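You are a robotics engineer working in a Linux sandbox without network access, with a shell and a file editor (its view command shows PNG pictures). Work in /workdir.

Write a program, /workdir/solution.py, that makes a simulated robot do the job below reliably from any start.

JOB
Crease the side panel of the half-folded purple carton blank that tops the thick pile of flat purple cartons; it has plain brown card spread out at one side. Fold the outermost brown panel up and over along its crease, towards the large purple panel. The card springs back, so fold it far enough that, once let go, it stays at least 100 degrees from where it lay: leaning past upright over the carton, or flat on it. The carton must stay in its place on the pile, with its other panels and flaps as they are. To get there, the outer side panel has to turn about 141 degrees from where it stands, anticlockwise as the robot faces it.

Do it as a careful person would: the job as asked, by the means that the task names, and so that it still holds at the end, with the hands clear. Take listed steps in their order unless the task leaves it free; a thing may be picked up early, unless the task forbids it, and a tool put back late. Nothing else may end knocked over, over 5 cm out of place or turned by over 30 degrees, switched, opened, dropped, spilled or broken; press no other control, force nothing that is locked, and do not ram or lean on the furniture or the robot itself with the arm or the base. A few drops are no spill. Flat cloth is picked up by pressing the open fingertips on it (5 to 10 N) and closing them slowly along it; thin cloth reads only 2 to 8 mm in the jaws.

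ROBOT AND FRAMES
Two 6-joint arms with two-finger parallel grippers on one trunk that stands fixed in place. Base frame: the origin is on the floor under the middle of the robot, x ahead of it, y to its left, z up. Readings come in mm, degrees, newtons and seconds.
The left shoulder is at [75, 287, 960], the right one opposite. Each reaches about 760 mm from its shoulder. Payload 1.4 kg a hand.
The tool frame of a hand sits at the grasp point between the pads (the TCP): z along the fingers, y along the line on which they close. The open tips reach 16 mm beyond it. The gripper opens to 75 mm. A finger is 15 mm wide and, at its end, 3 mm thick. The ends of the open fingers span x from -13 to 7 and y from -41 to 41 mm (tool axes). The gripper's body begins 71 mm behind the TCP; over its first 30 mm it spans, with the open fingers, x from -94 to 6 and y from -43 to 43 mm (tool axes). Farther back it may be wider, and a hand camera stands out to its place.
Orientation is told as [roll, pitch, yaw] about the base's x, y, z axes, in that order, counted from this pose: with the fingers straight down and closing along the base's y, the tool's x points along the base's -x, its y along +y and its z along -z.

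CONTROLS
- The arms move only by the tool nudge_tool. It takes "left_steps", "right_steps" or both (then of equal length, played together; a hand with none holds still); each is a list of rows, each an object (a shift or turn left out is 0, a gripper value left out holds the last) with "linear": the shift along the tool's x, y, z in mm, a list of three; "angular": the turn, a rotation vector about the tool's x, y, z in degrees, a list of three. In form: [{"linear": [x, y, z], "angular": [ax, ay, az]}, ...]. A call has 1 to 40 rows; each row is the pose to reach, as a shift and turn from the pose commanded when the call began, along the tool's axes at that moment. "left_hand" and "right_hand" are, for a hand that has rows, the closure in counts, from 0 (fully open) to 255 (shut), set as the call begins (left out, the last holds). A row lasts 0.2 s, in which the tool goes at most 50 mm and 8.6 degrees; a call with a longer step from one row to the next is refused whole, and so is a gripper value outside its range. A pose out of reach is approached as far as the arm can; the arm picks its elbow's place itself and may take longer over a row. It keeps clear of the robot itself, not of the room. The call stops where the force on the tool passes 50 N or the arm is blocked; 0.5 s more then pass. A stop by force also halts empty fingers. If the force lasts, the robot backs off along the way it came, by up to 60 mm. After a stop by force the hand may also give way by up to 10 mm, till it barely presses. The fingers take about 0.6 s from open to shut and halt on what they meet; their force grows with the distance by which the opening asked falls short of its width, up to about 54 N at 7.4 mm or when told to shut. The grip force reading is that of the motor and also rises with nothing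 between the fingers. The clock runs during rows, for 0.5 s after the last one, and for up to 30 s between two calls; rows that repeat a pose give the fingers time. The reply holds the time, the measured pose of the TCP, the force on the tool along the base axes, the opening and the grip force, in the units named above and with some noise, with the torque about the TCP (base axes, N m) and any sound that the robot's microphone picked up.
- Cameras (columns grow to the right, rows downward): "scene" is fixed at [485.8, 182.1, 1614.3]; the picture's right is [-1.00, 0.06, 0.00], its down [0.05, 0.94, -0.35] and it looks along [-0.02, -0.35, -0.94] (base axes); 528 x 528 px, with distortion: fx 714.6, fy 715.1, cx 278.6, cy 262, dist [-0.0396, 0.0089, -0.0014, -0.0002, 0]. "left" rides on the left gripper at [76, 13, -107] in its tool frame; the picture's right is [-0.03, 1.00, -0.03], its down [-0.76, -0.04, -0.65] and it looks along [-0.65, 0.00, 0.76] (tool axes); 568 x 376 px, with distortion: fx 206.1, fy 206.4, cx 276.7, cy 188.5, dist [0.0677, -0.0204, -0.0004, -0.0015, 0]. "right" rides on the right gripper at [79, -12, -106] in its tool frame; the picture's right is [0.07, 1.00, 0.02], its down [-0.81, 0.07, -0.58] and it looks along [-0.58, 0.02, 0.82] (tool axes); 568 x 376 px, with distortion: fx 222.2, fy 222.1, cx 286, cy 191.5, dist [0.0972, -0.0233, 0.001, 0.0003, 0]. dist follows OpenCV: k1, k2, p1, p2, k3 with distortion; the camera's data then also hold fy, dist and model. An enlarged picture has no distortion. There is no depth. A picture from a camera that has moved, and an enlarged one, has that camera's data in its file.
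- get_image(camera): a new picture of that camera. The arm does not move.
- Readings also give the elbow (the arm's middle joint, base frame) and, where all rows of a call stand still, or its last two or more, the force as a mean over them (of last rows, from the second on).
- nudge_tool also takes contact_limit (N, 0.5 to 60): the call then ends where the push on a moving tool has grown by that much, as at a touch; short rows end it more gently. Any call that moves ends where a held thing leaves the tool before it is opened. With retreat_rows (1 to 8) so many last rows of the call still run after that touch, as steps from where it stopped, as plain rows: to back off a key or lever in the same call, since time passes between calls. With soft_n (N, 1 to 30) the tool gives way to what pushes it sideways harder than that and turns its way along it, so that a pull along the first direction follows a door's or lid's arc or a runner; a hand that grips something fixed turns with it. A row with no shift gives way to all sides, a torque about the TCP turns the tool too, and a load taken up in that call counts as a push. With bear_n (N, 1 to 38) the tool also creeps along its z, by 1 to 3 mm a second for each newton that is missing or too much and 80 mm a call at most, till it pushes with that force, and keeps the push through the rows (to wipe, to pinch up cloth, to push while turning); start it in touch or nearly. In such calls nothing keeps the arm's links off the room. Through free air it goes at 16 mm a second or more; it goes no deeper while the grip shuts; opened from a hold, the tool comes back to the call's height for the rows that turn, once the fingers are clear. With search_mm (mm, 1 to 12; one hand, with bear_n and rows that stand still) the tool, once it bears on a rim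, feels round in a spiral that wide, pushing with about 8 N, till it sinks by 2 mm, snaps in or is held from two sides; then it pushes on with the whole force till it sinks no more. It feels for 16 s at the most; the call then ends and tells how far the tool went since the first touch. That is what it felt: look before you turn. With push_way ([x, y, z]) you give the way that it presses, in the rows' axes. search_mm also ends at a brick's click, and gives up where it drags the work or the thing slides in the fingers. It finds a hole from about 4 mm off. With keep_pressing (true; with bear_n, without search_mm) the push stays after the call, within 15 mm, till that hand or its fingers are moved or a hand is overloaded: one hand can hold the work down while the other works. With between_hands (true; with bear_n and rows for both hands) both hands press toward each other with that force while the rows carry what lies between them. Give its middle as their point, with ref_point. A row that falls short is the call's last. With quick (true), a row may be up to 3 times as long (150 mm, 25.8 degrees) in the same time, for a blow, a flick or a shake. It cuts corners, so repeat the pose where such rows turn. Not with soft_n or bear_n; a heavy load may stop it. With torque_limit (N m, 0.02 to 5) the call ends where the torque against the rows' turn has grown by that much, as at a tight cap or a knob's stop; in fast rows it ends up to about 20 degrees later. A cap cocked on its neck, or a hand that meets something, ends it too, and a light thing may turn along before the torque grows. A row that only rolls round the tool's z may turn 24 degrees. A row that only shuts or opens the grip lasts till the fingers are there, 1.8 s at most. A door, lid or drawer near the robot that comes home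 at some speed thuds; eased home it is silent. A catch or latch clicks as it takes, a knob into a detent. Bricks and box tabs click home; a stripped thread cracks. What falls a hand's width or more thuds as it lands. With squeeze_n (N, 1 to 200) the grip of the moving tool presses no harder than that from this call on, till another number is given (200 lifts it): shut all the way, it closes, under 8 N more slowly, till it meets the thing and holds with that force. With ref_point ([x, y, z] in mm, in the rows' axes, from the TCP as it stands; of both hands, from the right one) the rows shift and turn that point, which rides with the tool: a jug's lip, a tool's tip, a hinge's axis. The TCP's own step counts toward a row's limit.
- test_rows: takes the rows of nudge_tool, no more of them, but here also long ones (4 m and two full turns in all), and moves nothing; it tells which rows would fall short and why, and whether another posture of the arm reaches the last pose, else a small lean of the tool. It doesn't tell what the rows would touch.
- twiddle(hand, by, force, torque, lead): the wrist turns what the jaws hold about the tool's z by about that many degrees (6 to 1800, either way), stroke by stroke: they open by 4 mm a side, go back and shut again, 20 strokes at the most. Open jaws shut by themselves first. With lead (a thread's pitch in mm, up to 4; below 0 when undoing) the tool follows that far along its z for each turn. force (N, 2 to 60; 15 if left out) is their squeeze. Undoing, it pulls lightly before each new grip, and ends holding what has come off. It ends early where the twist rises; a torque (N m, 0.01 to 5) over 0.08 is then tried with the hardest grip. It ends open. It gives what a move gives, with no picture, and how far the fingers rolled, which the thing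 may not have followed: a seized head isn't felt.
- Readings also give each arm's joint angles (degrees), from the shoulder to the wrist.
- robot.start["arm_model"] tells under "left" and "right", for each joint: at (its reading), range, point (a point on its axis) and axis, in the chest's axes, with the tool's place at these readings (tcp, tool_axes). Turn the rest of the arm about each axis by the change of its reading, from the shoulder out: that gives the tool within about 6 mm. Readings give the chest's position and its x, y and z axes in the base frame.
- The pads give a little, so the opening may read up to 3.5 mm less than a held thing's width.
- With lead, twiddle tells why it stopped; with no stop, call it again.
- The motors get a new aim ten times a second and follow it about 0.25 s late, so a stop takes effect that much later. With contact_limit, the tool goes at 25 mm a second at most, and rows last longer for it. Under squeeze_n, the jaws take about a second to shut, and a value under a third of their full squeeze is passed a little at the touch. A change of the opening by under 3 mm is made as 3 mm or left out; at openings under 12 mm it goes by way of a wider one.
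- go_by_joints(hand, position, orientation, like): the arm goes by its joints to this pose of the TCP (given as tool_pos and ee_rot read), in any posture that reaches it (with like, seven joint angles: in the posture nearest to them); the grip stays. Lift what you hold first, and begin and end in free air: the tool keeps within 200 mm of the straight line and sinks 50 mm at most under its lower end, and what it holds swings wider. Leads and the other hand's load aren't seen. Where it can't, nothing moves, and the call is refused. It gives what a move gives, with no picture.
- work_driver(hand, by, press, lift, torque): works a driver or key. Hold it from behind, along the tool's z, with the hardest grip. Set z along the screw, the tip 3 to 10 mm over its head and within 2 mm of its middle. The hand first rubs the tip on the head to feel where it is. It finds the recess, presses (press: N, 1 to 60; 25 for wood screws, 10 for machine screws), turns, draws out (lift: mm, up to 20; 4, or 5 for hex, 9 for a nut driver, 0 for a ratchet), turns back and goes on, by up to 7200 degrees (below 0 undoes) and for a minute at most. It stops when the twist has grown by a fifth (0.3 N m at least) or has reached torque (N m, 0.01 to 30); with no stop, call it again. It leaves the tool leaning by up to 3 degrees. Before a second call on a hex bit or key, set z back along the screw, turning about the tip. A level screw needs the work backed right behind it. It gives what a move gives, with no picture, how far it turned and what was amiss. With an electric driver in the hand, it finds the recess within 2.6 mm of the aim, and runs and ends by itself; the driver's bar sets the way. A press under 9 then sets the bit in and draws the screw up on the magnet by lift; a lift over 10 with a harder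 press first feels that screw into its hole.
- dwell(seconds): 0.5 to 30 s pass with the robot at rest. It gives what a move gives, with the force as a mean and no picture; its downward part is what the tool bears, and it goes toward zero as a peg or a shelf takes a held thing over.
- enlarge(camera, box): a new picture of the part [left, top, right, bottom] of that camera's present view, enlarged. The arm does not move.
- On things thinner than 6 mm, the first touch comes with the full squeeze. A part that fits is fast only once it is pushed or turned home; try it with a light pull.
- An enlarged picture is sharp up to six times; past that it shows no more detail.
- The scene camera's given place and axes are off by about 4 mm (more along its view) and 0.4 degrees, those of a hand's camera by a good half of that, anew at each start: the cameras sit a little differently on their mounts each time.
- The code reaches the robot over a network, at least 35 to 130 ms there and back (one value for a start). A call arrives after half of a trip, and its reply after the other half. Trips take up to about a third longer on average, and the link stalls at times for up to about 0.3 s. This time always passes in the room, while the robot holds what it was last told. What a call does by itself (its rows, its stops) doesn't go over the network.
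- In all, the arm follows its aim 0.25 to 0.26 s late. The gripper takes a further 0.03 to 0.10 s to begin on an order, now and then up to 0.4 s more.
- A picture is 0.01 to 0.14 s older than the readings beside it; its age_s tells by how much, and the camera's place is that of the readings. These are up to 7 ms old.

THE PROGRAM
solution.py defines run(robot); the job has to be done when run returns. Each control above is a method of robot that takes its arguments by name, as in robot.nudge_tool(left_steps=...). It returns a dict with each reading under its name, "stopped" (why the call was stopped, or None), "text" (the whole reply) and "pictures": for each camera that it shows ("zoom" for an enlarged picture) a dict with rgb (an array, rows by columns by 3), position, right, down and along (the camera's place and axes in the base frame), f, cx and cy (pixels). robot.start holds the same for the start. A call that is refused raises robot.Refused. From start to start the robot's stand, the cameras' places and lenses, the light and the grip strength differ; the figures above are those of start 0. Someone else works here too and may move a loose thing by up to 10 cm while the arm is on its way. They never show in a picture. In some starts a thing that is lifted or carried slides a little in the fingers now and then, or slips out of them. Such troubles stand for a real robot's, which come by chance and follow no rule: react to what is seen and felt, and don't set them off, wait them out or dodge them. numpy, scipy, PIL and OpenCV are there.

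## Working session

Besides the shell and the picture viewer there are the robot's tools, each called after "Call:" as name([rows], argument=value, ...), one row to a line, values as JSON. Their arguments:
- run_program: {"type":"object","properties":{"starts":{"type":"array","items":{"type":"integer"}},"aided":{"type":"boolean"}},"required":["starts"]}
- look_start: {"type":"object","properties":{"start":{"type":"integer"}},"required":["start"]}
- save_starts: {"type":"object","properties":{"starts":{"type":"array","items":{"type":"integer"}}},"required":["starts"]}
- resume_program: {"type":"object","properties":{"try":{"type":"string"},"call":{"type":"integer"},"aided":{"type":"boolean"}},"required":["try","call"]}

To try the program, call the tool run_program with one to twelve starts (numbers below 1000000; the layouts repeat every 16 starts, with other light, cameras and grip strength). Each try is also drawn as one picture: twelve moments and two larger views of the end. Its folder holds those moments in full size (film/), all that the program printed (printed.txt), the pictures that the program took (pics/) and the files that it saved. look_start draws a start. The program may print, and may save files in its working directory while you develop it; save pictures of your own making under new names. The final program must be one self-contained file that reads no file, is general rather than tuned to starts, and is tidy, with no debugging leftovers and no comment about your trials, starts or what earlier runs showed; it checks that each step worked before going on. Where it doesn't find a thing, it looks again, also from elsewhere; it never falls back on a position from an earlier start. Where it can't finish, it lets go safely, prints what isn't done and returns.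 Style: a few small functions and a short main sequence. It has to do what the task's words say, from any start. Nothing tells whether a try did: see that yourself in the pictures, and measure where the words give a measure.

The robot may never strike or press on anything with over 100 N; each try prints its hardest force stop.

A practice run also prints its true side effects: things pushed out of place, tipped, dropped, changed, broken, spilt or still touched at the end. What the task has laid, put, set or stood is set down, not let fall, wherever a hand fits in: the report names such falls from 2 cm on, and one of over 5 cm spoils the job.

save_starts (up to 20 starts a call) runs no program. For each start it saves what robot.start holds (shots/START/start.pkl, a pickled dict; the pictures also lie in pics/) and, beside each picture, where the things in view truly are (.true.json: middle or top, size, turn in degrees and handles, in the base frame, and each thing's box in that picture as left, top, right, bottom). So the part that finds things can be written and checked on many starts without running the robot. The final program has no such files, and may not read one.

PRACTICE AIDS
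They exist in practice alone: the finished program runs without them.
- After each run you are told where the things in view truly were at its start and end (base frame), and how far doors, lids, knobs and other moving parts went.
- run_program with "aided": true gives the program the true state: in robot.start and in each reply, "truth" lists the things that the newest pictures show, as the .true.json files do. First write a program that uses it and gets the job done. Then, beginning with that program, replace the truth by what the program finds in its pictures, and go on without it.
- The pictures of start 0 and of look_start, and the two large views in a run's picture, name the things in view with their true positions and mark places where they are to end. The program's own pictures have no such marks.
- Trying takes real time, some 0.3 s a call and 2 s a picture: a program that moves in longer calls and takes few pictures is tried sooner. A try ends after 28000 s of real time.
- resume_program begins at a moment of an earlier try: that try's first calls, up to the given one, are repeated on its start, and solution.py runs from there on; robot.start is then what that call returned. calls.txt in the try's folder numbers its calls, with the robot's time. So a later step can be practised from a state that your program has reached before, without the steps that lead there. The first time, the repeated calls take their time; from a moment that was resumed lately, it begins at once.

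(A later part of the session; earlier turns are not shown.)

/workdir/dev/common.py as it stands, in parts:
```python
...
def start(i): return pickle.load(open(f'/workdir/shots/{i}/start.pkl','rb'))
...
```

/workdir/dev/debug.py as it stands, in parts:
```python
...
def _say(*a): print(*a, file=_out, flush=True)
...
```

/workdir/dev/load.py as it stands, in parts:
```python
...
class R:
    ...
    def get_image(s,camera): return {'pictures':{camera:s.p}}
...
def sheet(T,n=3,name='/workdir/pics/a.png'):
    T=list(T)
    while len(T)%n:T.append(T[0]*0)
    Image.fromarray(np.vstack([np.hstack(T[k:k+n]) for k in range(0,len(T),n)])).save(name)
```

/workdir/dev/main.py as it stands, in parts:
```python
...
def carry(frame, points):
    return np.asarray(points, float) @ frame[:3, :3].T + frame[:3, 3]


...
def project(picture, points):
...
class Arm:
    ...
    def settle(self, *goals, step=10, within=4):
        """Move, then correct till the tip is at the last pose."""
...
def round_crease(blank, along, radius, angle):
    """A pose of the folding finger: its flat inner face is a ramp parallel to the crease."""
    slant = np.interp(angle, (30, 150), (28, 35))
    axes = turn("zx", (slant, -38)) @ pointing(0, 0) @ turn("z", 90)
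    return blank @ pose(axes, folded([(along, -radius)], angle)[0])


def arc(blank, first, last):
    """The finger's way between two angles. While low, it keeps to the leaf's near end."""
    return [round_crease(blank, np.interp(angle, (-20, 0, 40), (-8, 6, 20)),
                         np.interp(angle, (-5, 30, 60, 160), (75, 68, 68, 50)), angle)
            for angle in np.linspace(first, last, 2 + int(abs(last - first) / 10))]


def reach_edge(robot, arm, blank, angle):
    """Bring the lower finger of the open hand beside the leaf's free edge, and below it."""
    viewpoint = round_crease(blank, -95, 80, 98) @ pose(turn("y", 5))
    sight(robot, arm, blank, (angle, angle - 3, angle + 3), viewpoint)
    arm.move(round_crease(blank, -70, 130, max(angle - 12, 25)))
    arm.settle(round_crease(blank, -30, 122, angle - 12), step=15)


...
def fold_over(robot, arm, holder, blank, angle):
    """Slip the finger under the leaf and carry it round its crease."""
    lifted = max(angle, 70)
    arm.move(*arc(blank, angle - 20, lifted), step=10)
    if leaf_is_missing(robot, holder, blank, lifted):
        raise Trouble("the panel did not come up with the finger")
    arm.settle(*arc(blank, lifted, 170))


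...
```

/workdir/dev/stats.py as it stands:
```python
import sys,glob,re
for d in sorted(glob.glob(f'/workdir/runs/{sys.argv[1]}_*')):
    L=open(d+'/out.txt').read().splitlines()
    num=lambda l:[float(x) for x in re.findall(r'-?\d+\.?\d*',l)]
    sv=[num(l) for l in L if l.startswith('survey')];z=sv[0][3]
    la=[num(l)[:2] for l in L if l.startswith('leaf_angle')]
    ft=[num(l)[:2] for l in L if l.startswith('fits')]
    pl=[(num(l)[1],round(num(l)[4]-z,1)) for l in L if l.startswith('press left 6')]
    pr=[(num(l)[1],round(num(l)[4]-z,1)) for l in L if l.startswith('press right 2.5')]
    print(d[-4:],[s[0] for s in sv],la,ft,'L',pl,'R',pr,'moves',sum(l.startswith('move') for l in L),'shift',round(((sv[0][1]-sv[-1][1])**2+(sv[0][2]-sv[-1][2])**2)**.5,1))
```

Call:
run_program(starts=[210,213], aided=true)

```text
start 210: the program ran to its end; ended at 52 s after 49 calls; force stops 0; side effects: blank front is still touched; picture: runs/023_start210/film.png
truly, at the start (base frame, mm): outer side panel middle [686.0, 52.0, 798.0], turned to -0.5 degrees (shut 0.0, open 180.0); tuck flap middle [525.0, 305.0, 798.0], turned to -0.0 degrees (shut 0.0, open 90.0); lid panel middle [585.0, 307.0, 799.0], turned to 0.4 degrees (shut 0.0, open -90.0); outer dust flap middle [615.0, 49.0, 798.0], turned to -0.0 degrees (shut 0.0, open 90.0); glue tab middle [682.0, 187.0, 799.0], turned to -0.0 degrees (shut 0.0, open 90.0); carton blank middle [681.0, 216.0, 798.0], turned -88.0 degrees
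truly, at the end (base frame, mm): outer side panel middle [685.0, 86.0, 844.0], turned to 74.5 degrees (shut 0.0, open 180.0); front panel middle [677.0, 310.0, 798.0], turned to 180.1 degrees (shut 180.0, open 0.0); glued carton middle [649.0, 269.0, 794.0], turned -89.0 degrees; glued carton middle [648.0, 263.0, 796.0], turned -88.0 degrees; glued carton middle [652.0, 274.0, 789.0], turned -89.0 degrees; glued carton middle [652.0, 265.0, 791.0], turned -87.0 degrees; glued carton middle [653.0, 277.0, 784.0], turned -89.0 degrees; glued carton middle [657.0, 267.0, 787.0], turned -87.0 degrees; glued carton middle [657.0, 281.0, 780.0], turned -89.0 degrees; glued carton middle [662.0, 270.0, 782.0], turned -87.0 degrees; glued carton middle [663.0, 284.0, 775.0], turned -89.0 degrees; glued carton middle [661.0, 283.0, 773.0], turned -89.0 degrees; glued carton middle [667.0, 274.0, 777.0], turned -86.0 degrees; glued carton middle [670.0, 278.0, 770.0], turned -87.0 degrees; glued carton middle [672.0, 269.0, 768.0], turned -85.0 degrees; glued carton middle [680.0, 266.0, 766.0], turned -87.0 degrees
truly, parts that move: outer side panel turns from 0 (shut) to 180 (open) degrees: -0.5 at the start, -1 to 74.5 on the way, 74.5 at the end; tuck flap turns from 0 (shut) to 90 (open) degrees: -0 at the start, -0 to -0 on the way, -0 at the end; lid panel turns from 0 (shut) to -90 (open) degrees: 0.4 at the start, 0.4 to 0.4 on the way, 0.4 at the end; outer dust flap turns from 0 (shut) to 90 (open) degrees: -0 at the start, -0 to -0 on the way, -0 at the end; glue tab turns from 0 (shut) to 90 (open) degrees: -0 at the start, -0 to -0 on the way, -0 at the end; front panel turns from 180 (shut) to 0 (open) degrees: 180 at the start, 180 to 180.1 on the way, 180.1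 at the end; tuck flap turns from 0 (shut) to 90 (open) degrees: -0 at the start, -0 to -0 on the way, -0 at the end; tuck flap turns from 0 (shut) to 90 (open) degrees: 0 at the start, 0 to 0 on the way, 0 at the end

start 213: the program ran to its end; ended at 49 s after 49 calls; force stops 0; side effects: blank front is still touched; picture: runs/023_start213/film.png
truly, at the start (base frame, mm): outer side panel middle [626.0, 31.0, 804.0], turned to -0.5 degrees (shut 0.0, open 180.0); tuck flap middle [463.0, 282.0, 804.0], turned to -0.0 degrees (shut 0.0, open 90.0); lid panel middle [523.0, 285.0, 805.0], turned to 0.4 degrees (shut 0.0, open -90.0); carton blank middle [619.0, 195.0, 804.0], turned -87.0 degrees; outer dust flap middle [555.0, 27.0, 804.0], turned to -0.0 degrees (shut 0.0, open 90.0); front panel middle [615.0, 289.0, 805.0], turned to 180.0 degrees (shut 180.0, open 0.0); glue tab middle [620.0, 165.0, 805.0], turned to -0.0 degrees (shut 0.0, open 90.0); glued carton middle [587.0, 241.0, 803.0], turned -87.0 degrees; glued carton middle [588.0, 247.0, 800.0], turned -88.0 degrees; glued carton middle [590.0, 243.0, 798.0], turned -87.0 degrees; glued carton middle [591.0, 252.0, 795.0], turned -88.0 degrees; glued carton middle [591.0, 255.0, 791.0], turned -88.0 degrees; glued carton middle [595.0, 245.0, 793.0], turned -86.0 degrees; glued carton middle [595.0, 259.0, 786.0], turned -88.0 degrees; glued carton middle [600.0, 248.0, 788.0], turned -86.0 degrees; glued carton middle [599.0, 262.0, 779.0], turned -89.0 degrees
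truly, at the end (base frame, mm): outer side panel middle [625.0, 65.0, 850.0], turned to 74.6 degrees (shut 0.0, open 180.0); front panel middle [615.0, 289.0, 804.0], turned to 180.0 degrees (shut 180.0, open 0.0); glued carton middle [588.0, 247.0, 800.0], turned -88.0 degrees; glued carton middle [587.0, 242.0, 802.0], turned -87.0 degrees; glued carton middle [590.0, 252.0, 795.0], turned -88.0 degrees; glued carton middle [590.0, 243.0, 797.0], turned -87.0 degrees; glued carton middle [591.0, 255.0, 790.0], turned -88.0 degrees; glued carton middle [595.0, 245.0, 793.0], turned -86.0 degrees; glued carton middle [595.0, 259.0, 786.0], turned -88.0 degrees; glued carton middle [600.0, 248.0, 788.0], turned -86.0 degrees; glued carton middle [601.0, 263.0, 781.0], turned -88.0 degrees; glued carton middle [599.0, 262.0, 779.0], turned -89.0 degrees; glued carton middle [605.0, 252.0, 783.0], turned -85.0 degrees; glued carton middle [608.0, 257.0, 776.0], turned -86.0 degrees; glued carton middle [610.0, 248.0, 774.0], turned -84.0 degrees; glued carton middle [618.0, 245.0, 772.0], turned -86.0 degrees
truly, parts that move: outer side panel turns from 0 (shut) to 180 (open) degrees: -0.5 at the start, -1 to 74.6 on the way, 74.6 at the end; tuck flap turns from 0 (shut) to 90 (open) degrees: -0 at the start, -0 to -0 on the way, -0 at the end; lid panel turns from 0 (shut) to -90 (open) degrees: 0.4 at the start, 0.4 to 0.4 on the way, 0.4 at the end; outer dust flap turns from 0 (shut) to 90 (open) degrees: -0 at the start, -0 to -0 on the way, -0 at the end; front panel turns from 180 (shut) to 0 (open) degrees: 180 at the start, 180 to 180 on the way, 180 at the end; glue tab turns from 0 (shut) to 90 (open) degrees: -0 at the start, -0 to -0 on the way, -0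 at the end; tuck flap turns from 0 (shut) to 90 (open) degrees: -0 at the start, -0 to -0 on the way, -0 at the end; tuck flap turns from 0 (shut) to 90 (open) degrees: 0 at the start, 0 to 0 on the way, 0 at the end
```

```bash
cd /workdir && grep -h "truth\|survey" runs/023_*/out.txt; ls runs/023_start210/pics | grep right.png | tr '\n' ' '
```

```text
survey agree 1.00 [639.2  96.5 802.8]
   truth [638.0, 98.0, 798.0] -0.9 tip [ -29.4 -119.5  -25.4]
   truth [638.0, 98.0, 798.0] -0.9 tip [ -7.6 -69.4 -22.7]
   truth [638.0, 98.0, 798.0] -1.0 tip [ -3.7 -72.9 -22.3]
   truth [638.0, 98.0, 798.0] 6.9 tip [  2.8 -75.8  -6.7]
   truth [638.0, 98.0, 798.0] 16.2 tip [  7.5 -71.1   8.3]
   truth [638.0, 98.0, 798.0] 22.3 tip [ 12.5 -68.1  18.5]
   truth [638.0, 98.0, 798.0] 28.2 tip [ 14.7 -65.1  28.4]
   truth [638.0, 98.0, 798.0] 36.8 tip [ 16.9 -55.5  37.8]
   truth [638.0, 98.0, 798.0] 45.2 tip [ 21.5 -49.4  46.9]
   truth [638.0, 98.0, 798.0] 51.5 tip [ 20.6 -43.2  52.5]
   truth [638.0, 98.0, 798.0] 62.2 tip [ 20.  -32.8  59.5]
   truth [638.0, 98.0, 798.0] 70.8 tip [ 20.7 -23.1  62.8]
survey agree 1.00 [577.2  79.4 804.6]
   truth [577.0, 76.0, 804.0] -0.9 tip [ -28.8 -118.8  -23.9]
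   truth [577.0, 76.0, 804.0] -1.0 tip [ -6.5 -71.6 -23.7]
   truth [577.0, 76.0, 804.0] -0.4 tip [ -4.1 -74.3 -21.5]
   truth [578.0, 76.0, 804.0] 9.7 tip [  3.5 -75.7  -3.5]
   truth [578.0, 76.0, 804.0] 17.0 tip [  9.8 -71.5   9.2]
   truth [578.0, 76.0, 804.0] 22.4 tip [ 12.2 -69.2  17.5]
   truth [578.0, 76.0, 804.0] 33.0 tip [ 15.1 -61.3  32.7]
   truth [578.0, 76.0, 804.0] 37.5 tip [ 16.8 -56.2  38.2]
   truth [578.0, 76.0, 804.0] 45.7 tip [ 19.  -49.8  45.6]
   truth [578.0, 76.0, 804.0] 55.7 tip [ 21.2 -41.6  53.6]
   truth [578.0, 76.0, 804.0] 64.5 tip [ 19.9 -32.7  59.4]
   truth [578.0, 76.0, 804.0] 74.0 tip [ 20.2 -22.7  63.2]
000_right.png 013_right.png 019_right.png 022_right.png 025_right.png 028_right.png 031_right.png 034_right.png 037_right.png 040_right.png 043_right.png 046_right.png 049_right.png 052_right.png 
```

```bash
cd /workdir/dev; cp main.py main_v2.py; python3 - <<'E'
s=open('main.py').read()
s=s.replace("np.interp(angle, (-20, 0, 40), (-8, 6, 20))","np.interp(angle, (0, 50), (8, 20))")
s=s.replace('''    arm.settle(round_crease(blank, -30, 122, angle - 12), step=15)
''','''    arm.settle(round_crease(blank, -30, 122, angle - 9), step=15, within=6)
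    arm.settle(round_crease(blank, 6, 108, angle - 11))
''').replace("arc(blank, angle - 20, lifted), step=10","arc(blank, angle - 16, lifted), step=8").replace("max(angle - 12, 25)","max(angle - 9, 25)")
open('main.py','w').write(s)
E
cat main.py debug.py > ../solution.py
```

```text
(no output)
```

Call:
run_program(starts=[210,213,105,208])

```text
start 210: the program ran to its end; ended at 73 s after 29 calls; force stops 0; side effects: none; picture: runs/024_start210/film.png
truly, at the start (base frame, mm): outer side panel middle [686.0, 52.0, 798.0], turned to -0.5 degrees (shut 0.0, open 180.0); tuck flap middle [525.0, 305.0, 798.0], turned to -0.0 degrees (shut 0.0, open 90.0); lid panel middle [585.0, 307.0, 799.0], turned to 0.4 degrees (shut 0.0, open -90.0); outer dust flap middle [615.0, 49.0, 798.0], turned to -0.0 degrees (shut 0.0, open 90.0); glue tab middle [682.0, 187.0, 799.0], turned to -0.0 degrees (shut 0.0, open 90.0); carton blank middle [681.0, 216.0, 798.0], turned -88.0 degrees
truly, at the end (base frame, mm): outer side panel middle [683.0, 124.0, 839.0], turned to 121.7 degrees (shut 0.0, open 180.0); tuck flap middle [524.0, 305.0, 799.0], turned to 0.0 degrees (shut 0.0, open 90.0); lid panel middle [584.0, 307.0, 799.0], turned to 0.1 degrees (shut 0.0, open -90.0); tuck flap middle [724.0, -300.0, 861.0], turned to 0.0 degrees (shut 0.0, open 90.0); front panel middle [676.0, 310.0, 799.0], turned to 180.0 degrees (shut 180.0, open 0.0); tuck flap middle [725.0, -299.0, 860.0], turned to 0.0 degrees (shut 0.0, open 90.0); outer dust flap middle [612.0, 121.0, 840.0], turned to -0.0 degrees (shut 0.0, open 90.0); glued carton middle [648.0, 263.0, 797.0], turned -88.0 degrees; glued carton middle [649.0, 269.0, 794.0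], turned -89.0 degrees; glued carton middle [652.0, 274.0, 789.0], turned -89.0 degrees; glued carton middle [651.0, 265.0, 792.0], turned -87.0 degrees; glued carton middle [653.0, 277.0, 785.0], turned -88.0 degrees; glued carton middle [656.0, 267.0, 787.0], turned -87.0 degrees; glued carton middle [657.0, 281.0, 780.0], turned -89.0 degrees; carton blank middle [680.0, 217.0, 798.0], turned -88.0 degrees; glued carton middle [661.0, 270.0, 782.0], turned -86.0 degrees
truly, parts that move: outer side panel turns from 0 (shut) to 180 (open) degrees: -0.5 at the start, -0.9 to 180.1 on the way, 121.7 at the end; tuck flap turns from 0 (shut) to 90 (open) degrees: -0 at the start, -0 to -0 on the way, 0 at the end; lid panel turns from 0 (shut) to -90 (open) degrees: 0.4 at the start, 0.1 to 0.4 on the way, 0.1 at the end; outer dust flap turns from 0 (shut) to 90 (open) degrees: -0 at the start, -0 to -0 on the way, -0 at the end; glue tab turns from 0 (shut) to 90 (open) degrees: -0 at the start, -0.2 to -0 on the way, -0.2 at the end; front panel turns from 180 (shut) to 0 (open) degrees: 180 at the start, 180 to 180.1 on the way, 180 at the end; tuck flap turns from 0 (shut) to 90 (open) degrees: -0 at the start, -0 to -0 on the way, -0 at the end; tuck flap turns from 0 (shut) to 90 (open) degrees: 0 at the start, 0 to 0 on the way, 0 at the end
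Folded: the panel stays at 121 degrees.

start 213: the program ran to its end; ended at 73 s after 30 calls; force stops 0; side effects: none; picture: runs/024_start213/film.png
truly, at the start (base frame, mm): outer side panel middle [626.0, 31.0, 804.0], turned to -0.5 degrees (shut 0.0, open 180.0); tuck flap middle [463.0, 282.0, 804.0], turned to -0.0 degrees (shut 0.0, open 90.0); lid panel middle [523.0, 285.0, 805.0], turned to 0.4 degrees (shut 0.0, open -90.0); carton blank middle [619.0, 195.0, 804.0], turned -87.0 degrees; outer dust flap middle [555.0, 27.0, 804.0], turned to -0.0 degrees (shut 0.0, open 90.0); front panel middle [615.0, 289.0, 805.0], turned to 180.0 degrees (shut 180.0, open 0.0); glue tab middle [620.0, 165.0, 805.0], turned to -0.0 degrees (shut 0.0, open 90.0); glued carton middle [587.0, 241.0, 803.0], turned -87.0 degrees; glued carton middle [588.0, 247.0, 800.0], turned -88.0 degrees; glued carton middle [590.0, 243.0, 798.0], turned -87.0 degrees; glued carton middle [591.0, 252.0, 795.0], turned -88.0 degrees; glued carton middle [591.0, 255.0, 791.0], turned -88.0 degrees; glued carton middle [595.0, 245.0, 793.0], turned -86.0 degrees; glued carton middle [595.0, 259.0, 786.0], turned -88.0 degrees; glued carton middle [600.0, 248.0, 788.0], turned -86.0 degrees; glued carton middle [599.0, 262.0, 779.0], turned -89.0 degrees
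truly, at the end (base frame, mm): outer side panel middle [624.0, 102.0, 845.0], turned to 121.6 degrees (shut 0.0, open 180.0); tuck flap middle [463.0, 282.0, 805.0], turned to 0.0 degrees (shut 0.0, open 90.0); lid panel middle [523.0, 285.0, 805.0], turned to 0.1 degrees (shut 0.0, open -90.0); tuck flap middle [660.0, -372.0, 867.0], turned to 0.0 degrees (shut 0.0, open 90.0); front panel middle [615.0, 289.0, 805.0], turned to 180.0 degrees (shut 180.0, open 0.0); glued carton middle [588.0, 247.0, 800.0], turned -88.0 degrees; glued carton middle [588.0, 241.0, 803.0], turned -87.0 degrees; glued carton middle [591.0, 252.0, 795.0], turned -88.0 degrees; glued carton middle [590.0, 243.0, 798.0], turned -87.0 degrees; glued carton middle [592.0, 255.0, 791.0], turned -88.0 degrees; glued carton middle [595.0, 245.0, 793.0], turned -86.0 degrees; glued carton middle [595.0, 259.0, 786.0], turned -88.0 degrees; glued carton middle [600.0, 248.0, 788.0], turned -86.0 degrees; glued carton middle [601.0, 263.0, 781.0], turned -88.0 degrees; outer dust flap middle [552.0, 99.0, 846.0], turned to -0.0 degrees (shut 0.0, open 90.0); carton blank middle [620.0, 195.0, 804.0], turned -87.0 degrees
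truly, parts that move: outer side panel turns from 0 (shut) to 180 (open) degrees: -0.5 at the start, -0.9 to 180.1 on the way, 121.6 at the end; tuck flap turns from 0 (shut) to 90 (open) degrees: -0 at the start, -0 to -0 on the way, 0 at the end; lid panel turns from 0 (shut) to -90 (open) degrees: 0.4 at the start, 0.1 to 0.4 on the way, 0.1 at the end; outer dust flap turns from 0 (shut) to 90 (open) degrees: -0 at the start, -0 to -0 on the way, -0 at the end; front panel turns from 180 (shut) to 0 (open) degrees: 180 at the start, 180 to 180.1 on the way, 180 at the end; glue tab turns from 0 (shut) to 90 (open) degrees: -0 at the start, -0.2 to -0 on the way, -0.2 at the end; tuck flap turns from 0 (shut) to 90 (open) degrees: -0 at the start, -0 to -0 on the way, -0 at the end; tuck flap turns from 0 (shut) to 90 (open) degrees: 0 at the start, 0 to 0 on the way, 0 at the end
Folded: the panel stays at 120 degrees.

start 105: the program ran to its end; ended at 72 s after 29 calls; force stops 0; side effects: none; picture: runs/024_start105/film.png
truly, at the start (base frame, mm): outer side panel middle [613.0, -40.0, 804.0], turned to -0.5 degrees (shut 0.0, open 180.0); tuck flap middle [462.0, 219.0, 805.0], turned to -0.0 degrees (shut 0.0, open 90.0); outer dust flap middle [541.0, -40.0, 804.0], turned to -0.0 degrees (shut 0.0, open 90.0); lid panel middle [522.0, 219.0, 805.0], turned to 0.4 degrees (shut 0.0, open -90.0); glue tab middle [614.0, 95.0, 805.0], turned to -0.0 degrees (shut 0.0, open 90.0); carton blank middle [614.0, 124.0, 805.0], turned -90.0 degrees; glue tub middle [653.0, -157.0, 802.0], turned -97.0 degrees; glued carton middle [584.0, 172.0, 803.0], turned -90.0 degrees; glued carton middle [585.0, 178.0, 801.0], turned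 -91.0 degrees; front panel middle [615.0, 218.0, 806.0], turned to 180.0 degrees (shut 180.0, open 0.0); glued carton middle [588.0, 174.0, 798.0], turned -90.0 degrees; glued carton middle [589.0, 183.0, 796.0], turned -91.0 degrees; glued carton middle [593.0, 176.0, 794.0], turned -89.0 degrees; glued carton middle [590.0, 186.0, 791.0], turned -91.0 degrees; outer bottom flap middle [679.0, -35.0, 804.0], turned to -0.0 degrees (shut 0.0, open 90.0); glued carton middle [598.0, 178.0, 789.0], turned -89.0 degrees
truly, at the end (base frame, mm): outer side panel middle [614.0, 31.0, 846.0], turned to 121.5 degrees (shut 0.0, open 180.0); tuck flap middle [462.0, 219.0, 806.0], turned to 0.0 degrees (shut 0.0, open 90.0); tuck flap middle [627.0, -445.0, 868.0], turned to 0.0 degrees (shut 0.0, open 90.0); lid panel middle [522.0, 219.0, 806.0], turned to 0.1 degrees (shut 0.0, open -90.0); tuck flap middle [628.0, -443.0, 867.0], turned to 0.0 degrees (shut 0.0, open 90.0); rag middle [637.0, -298.0, 767.0], its own corners [[586.0, -281.0, 767.0], [609.0, -358.0, 767.0], [696.0, -317.0, 767.0], [669.0, -256.0, 767.0]], 100% lying open; lid panel middle [686.0, -435.0, 868.0], turned to 0.5 degrees (shut 0.0, open -90.0); lid panel middle [687.0, -433.0, 867.0], turned to 0.2 degrees (shut 0.0, open -90.0); front panel middle [615.0, 218.0, 805.0], turned to 180.0 degrees (shut 180.0, open 0.0); rag middle [676.0, -309.0, 770.0], its own corners [[625.0, -268.0, 768.0], [613.0, -358.0, 767.0], [765.0, -343.0, 767.0], [737.0, -244.0, 785.0]], 100% lying open; glued carton middle [585.0, 178.0, 801.0], turned -91.0 degrees; glued carton middle [584.0, 172.0, 803.0], turned -90.0 degrees; glue tub middle [653.0, -157.0, 802.0], turned -97.0 degrees; glued carton middle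 [588.0, 183.0, 796.0], turned -91.0 degrees; glued carton middle [590.0, 186.0, 791.0], turned -91.0 degrees; glued carton middle [587.0, 174.0, 799.0], turned -90.0 degrees
truly, parts that move: outer side panel turns from 0 (shut) to 180 (open) degrees: -0.5 at the start, -0.9 to 180.1 on the way, 121.5 at the end; tuck flap turns from 0 (shut) to 90 (open) degrees: -0 at the start, -0 to -0 on the way, 0 at the end; outer dust flap turns from 0 (shut) to 90 (open) degrees: -0 at the start, -0 to -0 on the way, -0 at the end; lid panel turns from 0 (shut) to -90 (open) degrees: 0.4 at the start, 0.1 to 0.4 on the way, 0.1 at the end; glue tab turns from 0 (shut) to 90 (open) degrees: -0 at the start, -0.2 to -0 on the way, -0.2 at the end; front panel turns from 180 (shut) to 0 (open) degrees: 180 at the start, 180 to 180 on the way, 180 at the end; outer bottom flap turns from 0 (shut) to 90 (open) degrees: -0 at the start, -0 to -0 on the way, -0 at the end; tuck flap turns from 0 (shut) to 90 (open) degrees: -0 at the start, -0 to -0 on the way, -0 at the end
Folded: the panel stays at 120 degrees.

start 208: the program ran to its end; ended at 73 s after 29 calls; force stops 0; side effects: none; picture: runs/024_start208/film.png
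truly, at the start (base frame, mm): outer side panel middle [595.0, -93.0, 794.0], turned to -0.5 degrees (shut 0.0, open 180.0); tuck flap middle [463.0, 176.0, 795.0], turned to -0.0 degrees (shut 0.0, open 90.0); outer dust flap middle [523.0, -88.0, 794.0], turned to -0.0 degrees (shut 0.0, open 90.0); lid panel middle [522.0, 172.0, 795.0], turned to 0.4 degrees (shut 0.0, open -90.0); glue tub middle [621.0, -202.0, 792.0], turned -45.0 degrees; glue tab middle [605.0, 41.0, 796.0], turned to -0.0 degrees (shut 0.0, open 90.0); carton blank middle [607.0, 71.0, 795.0], turned -94.0 degrees; glued carton middle [581.0, 121.0, 793.0], turned -94.0 degrees; glued carton middle [582.0, 126.0, 791.0], turned -95.0 degrees; front panel middle [615.0, 164.0, 796.0], turned to 180.0 degrees (shut 180.0, open 0.0); glued carton middle [584.0, 122.0, 789.0], turned -94.0 degrees; glued carton middle [586.0, 131.0, 786.0], turned -95.0 degrees; glued carton middle [589.0, 123.0, 784.0], turned -93.0 degrees; glued carton middle [587.0, 134.0, 781.0], turned -95.0 degrees; outer bottom flap middle [661.0, -93.0, 795.0], turned to -0.0 degrees (shut 0.0, open 90.0); glued carton middle [595.0, 126.0, 779.0], turned -93.0 degrees
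truly, at the end (base frame, mm): outer side panel middle [600.0, -22.0, 836.0], turned to 121.6 degrees (shut 0.0, open 180.0); tuck flap middle [587.0, -455.0, 858.0], turned to 0.0 degrees (shut 0.0, open 90.0); tuck flap middle [589.0, -455.0, 856.0], turned to 0.0 degrees (shut 0.0, open 90.0); tuck flap middle [463.0, 176.0, 795.0], turned to 0.0 degrees (shut 0.0, open 90.0); lid panel middle [522.0, 172.0, 795.0], turned to 0.1 degrees (shut 0.0, open -90.0); rag middle [600.0, -353.0, 757.0], its own corners [[550.0, -332.0, 757.0], [567.0, -410.0, 757.0], [657.0, -376.0, 757.0], [635.0, -312.0, 757.0]], 100% lying open; lid panel middle [635.0, -492.0, 858.0], turned to 0.5 degrees (shut 0.0, open -90.0); lid panel middle [637.0, -491.0, 857.0], turned to 0.2 degrees (shut 0.0, open -90.0); glue tub middle [621.0, -202.0, 792.0], turned -45.0 degrees; rag middle [638.0, -366.0, 760.0], its own corners [[592.0, -320.0, 758.0], [570.0, -407.0, 758.0], [722.0, -410.0, 757.0], [706.0, -308.0, 772.0]], 100% lying open; outer dust flap middle [552.0, -634.0, 860.0], turned to 0.0 degrees (shut 0.0, open 90.0); outer dust flap middle [554.0, -633.0, 858.0], turned to 0.0 degrees (shut 0.0, open 90.0); outer dust flap middle [528.0, -16.0, 837.0], turned to -0.0 degrees (shut 0.0, open 90.0); front panel middle [614.0, 164.0, 795.0], turned to 180.0 degrees (shut 180.0, open 0.0); glued carton middle [582.0, 126.0, 791.0], turned -95.0 degrees; glued carton middle [581.0, 120.0, 793.0], turned -94.0 degrees
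truly, parts that move: outer side panel turns from 0 (shut) to 180 (open) degrees: -0.5 at the start, -0.9 to 180.1 on the way, 121.6 at the end; tuck flap turns from 0 (shut) to 90 (open) degrees: -0 at the start, -0 to -0 on the way, 0 at the end; outer dust flap turns from 0 (shut) to 90 (open) degrees: -0 at the start, -0 to -0 on the way, -0 at the end; lid panel turns from 0 (shut) to -90 (open) degrees: 0.4 at the start, 0.1 to 0.4 on the way, 0.1 at the end; glue tab turns from 0 (shut) to 90 (open) degrees: -0 at the start, -0.2 to -0 on the way, -0.2 at the end; front panel turns from 180 (shut) to 0 (open) degrees: 180 at the start, 180 to 180.1 on the way, 180 at the end; outer bottom flap turns from 0 (shut) to 90 (open) degrees: -0 at the start, -0 to -0 on the way, -0 at the end; tuck flap turns from 0 (shut) to 90 (open) degrees: 0 at the start, 0 to 0 on the way, 0 at the end
Folded: the panel stays at 120 degrees.
```

```bash
cd /workdir && python3 dev/stats.py 024; for d in runs/024_*; do sed -n '/^sight right/,/^take_picture left/p' $d/out.txt | cut -c1-110; done
```

```text
t105 [1.0, 1.0] [[0.0, 0.94], [120.0, 0.92]] [[0.99, 0.0], [0.93, 0.0]] L [(16.7, 1.6), (0.7, 0.9)] R [(8.0, -1.6), (0.5, -2.2)] moves 17 shift 0.4
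t208 [1.0, 1.0] [[1.0, 0.93], [120.0, 0.86]] [[0.96, 0.0], [0.95, 0.0]] L [(11.6, 2.7), (0.9, 1.8)] R [(8.0, 1.2), (0.6, 0.6)] moves 17 shift 0.2
t210 [1.0, 1.0] [[5.0, 0.94], [121.0, 0.91]] [[0.95, 0.0], [0.97, 0.0]] L [(15.9, -0.9), (0.9, -1.8)] R [(6.9, 2.0), (0.4, 1.6)] moves 17 shift 0.4
t213 [1.0, 1.0] [[1.0, 0.93], [120.0, 0.88]] [[0.98, 0.0], [0.94, 0.0]] L [(15.2, 2.8), (0.8, 2.0)] R [(5.6, 1.1), (0.4, 0.7)] moves 18 shift 0.5
sight right angle 0 error [-18.6  -0.7  13. ] [ 1.  -3.8  0.1] (0.9s)
move right t=27.4 miss [-1.   0.7 -3.4] [0.1 0.1 0.2] F [-1.1, 0.2, 4.4] [] (0.0s)
move right t=29.6 miss [ 2.2 -0.2  4.2] [ 0.4 -0.4 -0.3] F [-3.1, -0.7, 3.3] [] (0.0s)
move right t=31.6 miss [ 2.4 -0.3  2.3] [-0.  -0.6 -0.1] F [-1.4, -0.7, 0.9] [] (0.0s)
move right t=37.6 miss [-1.3 -2.4 -4.3] [-0.4  0.3 -0.2] F [-4.8, -3.8, 0.2] [] (0.1s)
take_picture left (0.0s)
sight right angle 0 error [  2.   -8.2 -13.9] [-3.9 -0.1  3.4] (1.0s)
move right t=28.8 miss [1.2 0.7 0.6] [-0.2 -0.2  0. ] F [-0.1, 1.9, 4.9] [] (0.0s)
move right t=31.1 miss [1.6 1.2 3.1] [ 0.4 -0.3 -0.2] F [-2.9, -0.1, 3.4] [] (0.0s)
move right t=32.9 miss [-0.3  2.9 -0.4] [ 0.3 -0.5  0.5] F [-3.9, -1.5, 3.1] [] (0.0s)
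move right t=38.4 miss [-0.9 -4.7 -8.8] [-1.   1.1 -0.4] F [-2.6, -1.8, -0.8] [] (0.1s)
take_picture left (0.0s)
sight right angle 0 error [-1.4 -2.2  6.2] [1.3 0.1 0.2] (1.0s)
move right t=27.9 miss [ 2.2 -1.  -4. ] [-0.   0.2  0.1] F [3.8, 2.0, -0.8] [] (0.0s)
move right t=30.0 miss [ 4.   1.7 11.3] [ 0.8 -1.  -0.2] F [-2.7, -0.8, 2.0] [] (0.0s)
move right t=32.2 miss [-3.   1.2 -4.7] [-0.4  0.2  0.5] F [-1.0, -0.1, 2.3] [] (0.0s)
move right t=34.4 miss [-0.   0.2  2.3] [-0.  -0.1 -0.1] F [-2.1, -1.2, 2.4] [] (0.0s)
move right t=40.2 miss [-0.2 -1.5 -0.7] [-0.2  0.1 -0.4] F [-6.1, -4.7, 2.0] [] (0.1s)
take_picture left (0.0s)
sight right angle 0 error [ 2.4  0.7 -6.2] [-3.2 -1.4 -0.2] (1.0s)
move right t=25.7 miss [-0.5  1.1 -2.9] [ 0.2  0.2 -0.2] F [1.5, 2.0, 1.2] [] (0.0s)
move right t=27.9 miss [ 1.2 -0.   1.8] [-0.  -0.3 -0.1] F [-1.2, 0.3, -0.5] [] (0.0s)
move right t=29.7 miss [1.  0.7 5.5] [ 0.7 -0.7  0.1] F [-4.6, -0.2, 2.7] [] (0.0s)
move right t=30.9 miss [-1.   1.1 -1.4] [-0.2  0.2  0.2] F [-3.7, -2.2, 2.3] [] (0.0s)
move right t=37.0 miss [ 0.9 -3.8 -1.8] [-0.2  0.3 -0.2] F [-4.2, -3.4, 0.7] [] (0.1s)
take_picture left (0.0s)
```

```bash
cd /workdir/dev; cat > extra.py <<'E'


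_re, _lm, _N = reach_edge, leaf_is_missing, []
def _zoom(robot, blank):
    c = project(robot.start["pictures"]["scene"], carry(blank, (20, -110, 0)))
    c = np.clip(c, 90, 438)
    robot.enlarge(camera="scene", box=[int(v) for v in (*(c - 90), *(c + 90))])
def reach_edge(robot, arm, blank, angle):
    _re(robot, arm, blank, angle); _zoom(robot, blank); robot.get_image(camera="right")
def leaf_is_missing(robot, arm, blank, angle):
    r = _lm(robot, arm, blank, angle); _say("missing", r); _N.append(1)
    return r or len(_N) == 1
E
cat main.py debug.py extra.py > ../solution.py
```

```text
(no output)
```

Call:
run_program(starts=[210,208,212])

```text
start 210: the program ran to its end; ended at 126 s after 55 calls; force stops 0; side effects: none; picture: runs/025_start210/film.png
truly, at the start (base frame, mm): outer side panel middle [686.0, 52.0, 798.0], turned to -0.5 degrees (shut 0.0, open 180.0); tuck flap middle [525.0, 305.0, 798.0], turned to -0.0 degrees (shut 0.0, open 90.0); lid panel middle [585.0, 307.0, 799.0], turned to 0.4 degrees (shut 0.0, open -90.0); outer dust flap middle [615.0, 49.0, 798.0], turned to -0.0 degrees (shut 0.0, open 90.0); glue tab middle [682.0, 187.0, 799.0], turned to -0.0 degrees (shut 0.0, open 90.0); carton blank middle [681.0, 216.0, 798.0], turned -88.0 degrees
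truly, at the end (base frame, mm): outer side panel middle [691.0, 127.0, 839.0], turned to 121.6 degrees (shut 0.0, open 180.0); tuck flap middle [526.0, 303.0, 799.0], turned to 0.1 degrees (shut 0.0, open 90.0); lid panel middle [585.0, 307.0, 799.0], turned to 0.1 degrees (shut 0.0, open -90.0); front panel middle [678.0, 313.0, 799.0], turned to 180.0 degrees (shut 180.0, open 0.0); tuck flap middle [724.0, -300.0, 861.0], turned to 0.0 degrees (shut 0.0, open 90.0); tuck flap middle [725.0, -299.0, 860.0], turned to 0.0 degrees (shut 0.0, open 90.0); outer dust flap middle [619.0, 122.0, 840.0], turned to -0.0 degrees (shut 0.0, open 90.0); glued carton middle [651.0, 265.0, 797.0], turned -86.0 degrees; glued carton middle [651.0, 270.0, 794.0], turned -87.0 degrees; glued carton middle [653.0, 274.0, 789.0], turned -88.0 degrees; glued carton middle [652.0, 266.0, 792.0], turned -87.0 degrees; glued carton middle [657.0, 267.0, 787.0], turned -87.0 degrees; glued carton middle [657.0, 281.0, 780.0], turned -88.0 degrees; carton blank middle [684.0, 220.0, 798.0], turned -86.0 degrees; glued carton middle [662.0, 270.0, 782.0], turned -86.0 degrees; glued carton middle [663.0, 285.0, 775.0], turned -89.0 degrees
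truly, parts that move: outer side panel turns from 0 (shut) to 180 (open) degrees: -0.5 at the start, -0.9 to 180.1 on the way, 121.6 at the end; tuck flap turns from 0 (shut) to 90 (open) degrees: -0 at the start, -0 to 0.1 on the way, 0.1 at the end; lid panel turns from 0 (shut) to -90 (open) degrees: 0.4 at the start, 0.1 to 0.4 on the way, 0.1 at the end; outer dust flap turns from 0 (shut) to 90 (open) degrees: -0 at the start, -0 to -0 on the way, -0 at the end; glue tab turns from 0 (shut) to 90 (open) degrees: -0 at the start, -0.3 to -0 on the way, -0.3 at the end; front panel turns from 180 (shut) to 0 (open) degrees: 180 at the start, 180 to 180.1 on the way, 180 at the end; tuck flap turns from 0 (shut) to 90 (open) degrees: -0 at the start, -0 to -0 on the way, -0 at the end; tuck flap turns from 0 (shut) to 90 (open) degrees: 0 at the start, 0 to 0 on the way, 0 at the end
Fold broken off: the panel did not come up with the finger.
Folded: the panel stays at 121 degrees.

start 208: the program ran to its end; ended at 114 s after 51 calls; force stops 0; side effects: none; picture: runs/025_start208/film.png
truly, at the start (base frame, mm): outer side panel middle [595.0, -93.0, 794.0], turned to -0.5 degrees (shut 0.0, open 180.0); tuck flap middle [463.0, 176.0, 795.0], turned to -0.0 degrees (shut 0.0, open 90.0); outer dust flap middle [523.0, -88.0, 794.0], turned to -0.0 degrees (shut 0.0, open 90.0); lid panel middle [522.0, 172.0, 795.0], turned to 0.4 degrees (shut 0.0, open -90.0); glue tub middle [621.0, -202.0, 792.0], turned -45.0 degrees; glue tab middle [605.0, 41.0, 796.0], turned to -0.0 degrees (shut 0.0, open 90.0); carton blank middle [607.0, 71.0, 795.0], turned -94.0 degrees; glued carton middle [581.0, 121.0, 793.0], turned -94.0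 degrees; glued carton middle [582.0, 126.0, 791.0], turned -95.0 degrees; front panel middle [615.0, 164.0, 796.0], turned to 180.0 degrees (shut 180.0, open 0.0); glued carton middle [584.0, 122.0, 789.0], turned -94.0 degrees; glued carton middle [586.0, 131.0, 786.0], turned -95.0 degrees; glued carton middle [589.0, 123.0, 784.0], turned -93.0 degrees; glued carton middle [587.0, 134.0, 781.0], turned -95.0 degrees; outer bottom flap middle [661.0, -93.0, 795.0], turned to -0.0 degrees (shut 0.0, open 90.0); glued carton middle [595.0, 126.0, 779.0], turned -93.0 degrees
truly, at the end (base frame, mm): outer side panel middle [600.0, -22.0, 836.0], turned to 121.6 degrees (shut 0.0, open 180.0); tuck flap middle [587.0, -455.0, 858.0], turned to 0.0 degrees (shut 0.0, open 90.0); tuck flap middle [589.0, -455.0, 856.0], turned to 0.0 degrees (shut 0.0, open 90.0); tuck flap middle [463.0, 176.0, 795.0], turned to 0.1 degrees (shut 0.0, open 90.0); lid panel middle [522.0, 172.0, 795.0], turned to 0.1 degrees (shut 0.0, open -90.0); rag middle [600.0, -353.0, 757.0], its own corners [[550.0, -332.0, 757.0], [567.0, -410.0, 757.0], [657.0, -376.0, 757.0], [635.0, -312.0, 757.0]], 100% lying open; lid panel middle [635.0, -492.0, 858.0], turned to 0.5 degrees (shut 0.0, open -90.0); lid panel middle [637.0, -491.0, 857.0], turned to 0.2 degrees (shut 0.0, open -90.0); glue tub middle [621.0, -202.0, 792.0], turned -45.0 degrees; rag middle [638.0, -366.0, 760.0], its own corners [[592.0, -320.0, 758.0], [570.0, -407.0, 758.0], [722.0, -410.0, 757.0], [706.0, -308.0, 772.0]], 100% lying open; outer dust flap middle [552.0, -634.0, 860.0], turned to 0.0 degrees (shut 0.0, open 90.0); outer dust flap middle [554.0, -633.0, 858.0], turned to 0.0 degrees (shut 0.0, open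 90.0); outer dust flap middle [529.0, -16.0, 837.0], turned to 0.0 degrees (shut 0.0, open 90.0); front panel middle [615.0, 165.0, 795.0], turned to 180.0 degrees (shut 180.0, open 0.0); glued carton middle [583.0, 126.0, 791.0], turned -95.0 degrees; glued carton middle [581.0, 121.0, 793.0], turned -94.0 degrees
truly, parts that move: outer side panel turns from 0 (shut) to 180 (open) degrees: -0.5 at the start, -0.9 to 180.1 on the way, 121.6 at the end; tuck flap turns from 0 (shut) to 90 (open) degrees: -0 at the start, -0 to 0.1 on the way, 0.1 at the end; outer dust flap turns from 0 (shut) to 90 (open) degrees: -0 at the start, -0 to -0 on the way, 0 at the end; lid panel turns from 0 (shut) to -90 (open) degrees: 0.4 at the start, 0.1 to 0.4 on the way, 0.1 at the end; glue tab turns from 0 (shut) to 90 (open) degrees: -0 at the start, -0.2 to -0 on the way, -0.2 at the end; front panel turns from 180 (shut) to 0 (open) degrees: 180 at the start, 180 to 180.1 on the way, 180 at the end; outer bottom flap turns from 0 (shut) to 90 (open) degrees: -0 at the start, -0 to -0 on the way, -0 at the end; tuck flap turns from 0 (shut) to 90 (open) degrees: 0 at the start, 0 to 0 on the way, 0 at the end
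Fold broken off: the panel did not come up with the finger.
Folded: the panel stays at 120 degrees.

start 212: the program ran to its end; ended at 117 s after 52 calls; force stops 0; side effects: none; picture: runs/025_start212/film.png
truly, at the start (base frame, mm): outer side panel middle [661.0, -26.0, 791.0], turned to -0.5 degrees (shut 0.0, open 180.0); tuck flap middle [506.0, 230.0, 791.0], turned to -0.0 degrees (shut 0.0, open 90.0); lid panel middle [565.0, 231.0, 792.0], turned to 0.4 degrees (shut 0.0, open -90.0); outer dust flap middle [590.0, -28.0, 791.0], turned to -0.0 degrees (shut 0.0, open 90.0); carton blank middle [659.0, 138.0, 791.0], turned -89.0 degrees; glue tab middle [659.0, 108.0, 792.0], turned to -0.0 degrees (shut 0.0, open 90.0); glued carton middle [628.0, 185.0, 790.0], turned -89.0 degrees; front panel middle [658.0, 232.0, 792.0], turned to 180.0 degrees (shut 180.0, open 0.0); glued carton middle [629.0, 191.0, 787.0], turned -90.0 degrees; glued carton middle [631.0, 187.0, 785.0], turned -89.0 degrees; glued carton middle [632.0, 196.0, 783.0], turned -90.0 degrees; glued carton middle [633.0, 199.0, 778.0], turned -90.0 degrees; glued carton middle [636.0, 189.0, 780.0], turned -88.0 degrees; glued carton middle [637.0, 203.0, 773.0], turned -90.0 degrees; glued carton middle [641.0, 192.0, 775.0], turned -88.0 degrees; glue tub middle [686.0, -146.0, 788.0], turned -137.0 degrees
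truly, at the end (base frame, mm): outer side panel middle [659.0, 44.0, 832.0], turned to 121.5 degrees (shut 0.0, open 180.0); tuck flap middle [505.0, 229.0, 792.0], turned to 0.1 degrees (shut 0.0, open 90.0); lid panel middle [565.0, 230.0, 792.0], turned to 0.1 degrees (shut 0.0, open -90.0); tuck flap middle [678.0, -454.0, 854.0], turned to -0.1 degrees (shut 0.0, open 90.0); tuck flap middle [680.0, -453.0, 853.0], turned to 0.1 degrees (shut 0.0, open 90.0); front panel middle [657.0, 231.0, 792.0], turned to 180.0 degrees (shut 180.0, open 0.0); glued carton middle [629.0, 190.0, 787.0], turned -90.0 degrees; glued carton middle [628.0, 184.0, 790.0], turned -89.0 degrees; glued carton middle [632.0, 195.0, 783.0], turned -90.0 degrees; glued carton middle [631.0, 186.0, 785.0], turned -89.0 degrees; glued carton middle [637.0, 202.0, 773.0], turned -90.0 degrees; glued carton middle [636.0, 188.0, 780.0], turned -88.0 degrees; glued carton middle [641.0, 191.0, 775.0], turned -88.0 degrees; glued carton middle [643.0, 206.0, 768.0], turned -90.0 degrees; outer dust flap middle [587.0, 43.0, 833.0], turned to -0.0 degrees (shut 0.0, open 90.0); rag middle [690.0, -284.0, 754.0], its own corners [[639.0, -268.0, 754.0], [663.0, -344.0, 754.0], [749.0, -302.0, 754.0], [721.0, -241.0, 754.0]], 100% lying open
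truly, parts that move: outer side panel turns from 0 (shut) to 180 (open) degrees: -0.5 at the start, -0.9 to 180.1 on the way, 121.5 at the end; tuck flap turns from 0 (shut) to 90 (open) degrees: -0 at the start, -0 to 0.1 on the way, 0.1 at the end; lid panel turns from 0 (shut) to -90 (open) degrees: 0.4 at the start, 0.1 to 0.4 on the way, 0.1 at the end; outer dust flap turns from 0 (shut) to 90 (open) degrees: -0 at the start, -0 to -0 on the way, -0 at the end; glue tab turns from 0 (shut) to 90 (open) degrees: -0 at the start, -0.2 to -0 on the way, -0.2 at the end; front panel turns from 180 (shut) to 0 (open) degrees: 180 at the start, 180 to 180.1 on the way, 180 at the end; tuck flap turns from 0 (shut) to 90 (open) degrees: -0 at the start, -0 to -0 on the way, -0 at the end; lid panel turns from 0 (shut) to -90 (open) degrees: 0.4 at the start, 0.4 to 0.4 on the way, 0.4 at the end
Fold broken off: the panel did not come up with the finger.
Folded: the panel stays at 120 degrees.
```

```bash
cd /workdir && python3 dev/stats.py 025; grep -h "missing\|^sight" runs/025_*/out.txt; cd dev; python3 - <<'E'
from load import *
T=[]
for d in sorted(glob.glob('/workdir/runs/025_*')):
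    F=sorted(glob.glob(d+'/pics/*.png'));Z=[i for i,f in enumerate(F) if 'zoom' in f]
    for f in (F[Z[0]],F[Z[0]+1],F[Z[-1]]):
        a=np.array(Image.open(f).convert('RGB'));a=cv2.resize(a,None,fx=376/a.shape[0],fy=376/a.shape[0]);b=np.zeros((376,568,3),'u1');b[:,:a.shape[1]]=a[:,:568];T.append(b)
sheet(T)
E
```

```text
t208 [1.0, 1.0, 1.0] [[1.0, 0.93], [70.0, 0.92], [120.0, 0.86]] [[0.96, 0.0], [0.94, 0.0], [0.97, 69.0], [0.86, 69.0], [0.9, 69.0]] L [(14.1, 2.6), (0.9, 1.7), (12.3, 2.5), (0.7, 1.8)] R [(9.9, -0.3), (0.4, -0.7)] moves 27 shift 0.6
t210 [1.0, 1.0, 1.0] [[5.0, 0.94], [69.0, 0.93], [121.0, 0.91]] [[0.95, 0.0], [0.97, 0.0], [0.99, 72.0], [0.89, 69.0], [0.92, 69.0]] L [(11.8, -1.2), (1.1, -2.3), (14.6, -2.5), (1.0, -3.5)] R [(0.7, 1.4), (0.1, 1.3)] moves 31 shift 7.7
t212 [1.0, 1.0, 1.0] [[1.0, 0.94], [72.0, 0.93], [120.0, 0.92]] [[0.99, 0.0], [0.85, 0.0], [0.9, 0.0], [0.98, 72.0], [0.95, 75.0]] L [(15.7, 0.2), (1.0, -0.8), (12.5, -0.5), (0.8, -1.3)] R [(9.2, 0.2), (0.5, -0.3)] moves 28 shift 1.7
sight left angle 0 error [-0.4 -1.2  0.9] [-0.3 -1.   2.4] (2.6s)
sight right angle 0 error [  1.9  -8.4 -13.9] [-3.9 -0.2  3.3] (0.9s)
missing False
sight left angle 69 error [ 0.  -2.2  0.9] [ 0.1 -0.9  2.3] (2.3s)
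sight right angle 69 error [  4.8 -10.4 -15.4] [-2.9  0.2  3.5] (1.6s)
missing False
sight left angle 0 error [-2.   1.5 -2.4] [0.8 3.  0.6] (2.5s)
sight right angle 0 error [-1.9 -2.4  6.3] [1.2 0.1 0.2] (0.9s)
missing False
sight left angle 69 error [-1.6  1.4 -3.5] [0.8 2.6 0.6] (2.2s)
sight right angle 69 error [ 0.  -2.5  3.8] [1.5 0.1 0.1] (1.6s)
missing False
sight left angle 0 error [-12.6  11.8  -5.4] [-1.8 -0.7  0.5] (2.5s)
sight right angle 0 error [  0.9   2.1 -25.4] [-4.6  1.6 -1.8] (1.9s)
missing False
sight left angle 72 error [-13.1  11.4  -5.5] [-1.4 -0.8  0.7] (2.3s)
sight right angle 75 error [  3.5   4.8 -26.7] [-4.1  2.  -1.8] (0.9s)
missing False
```

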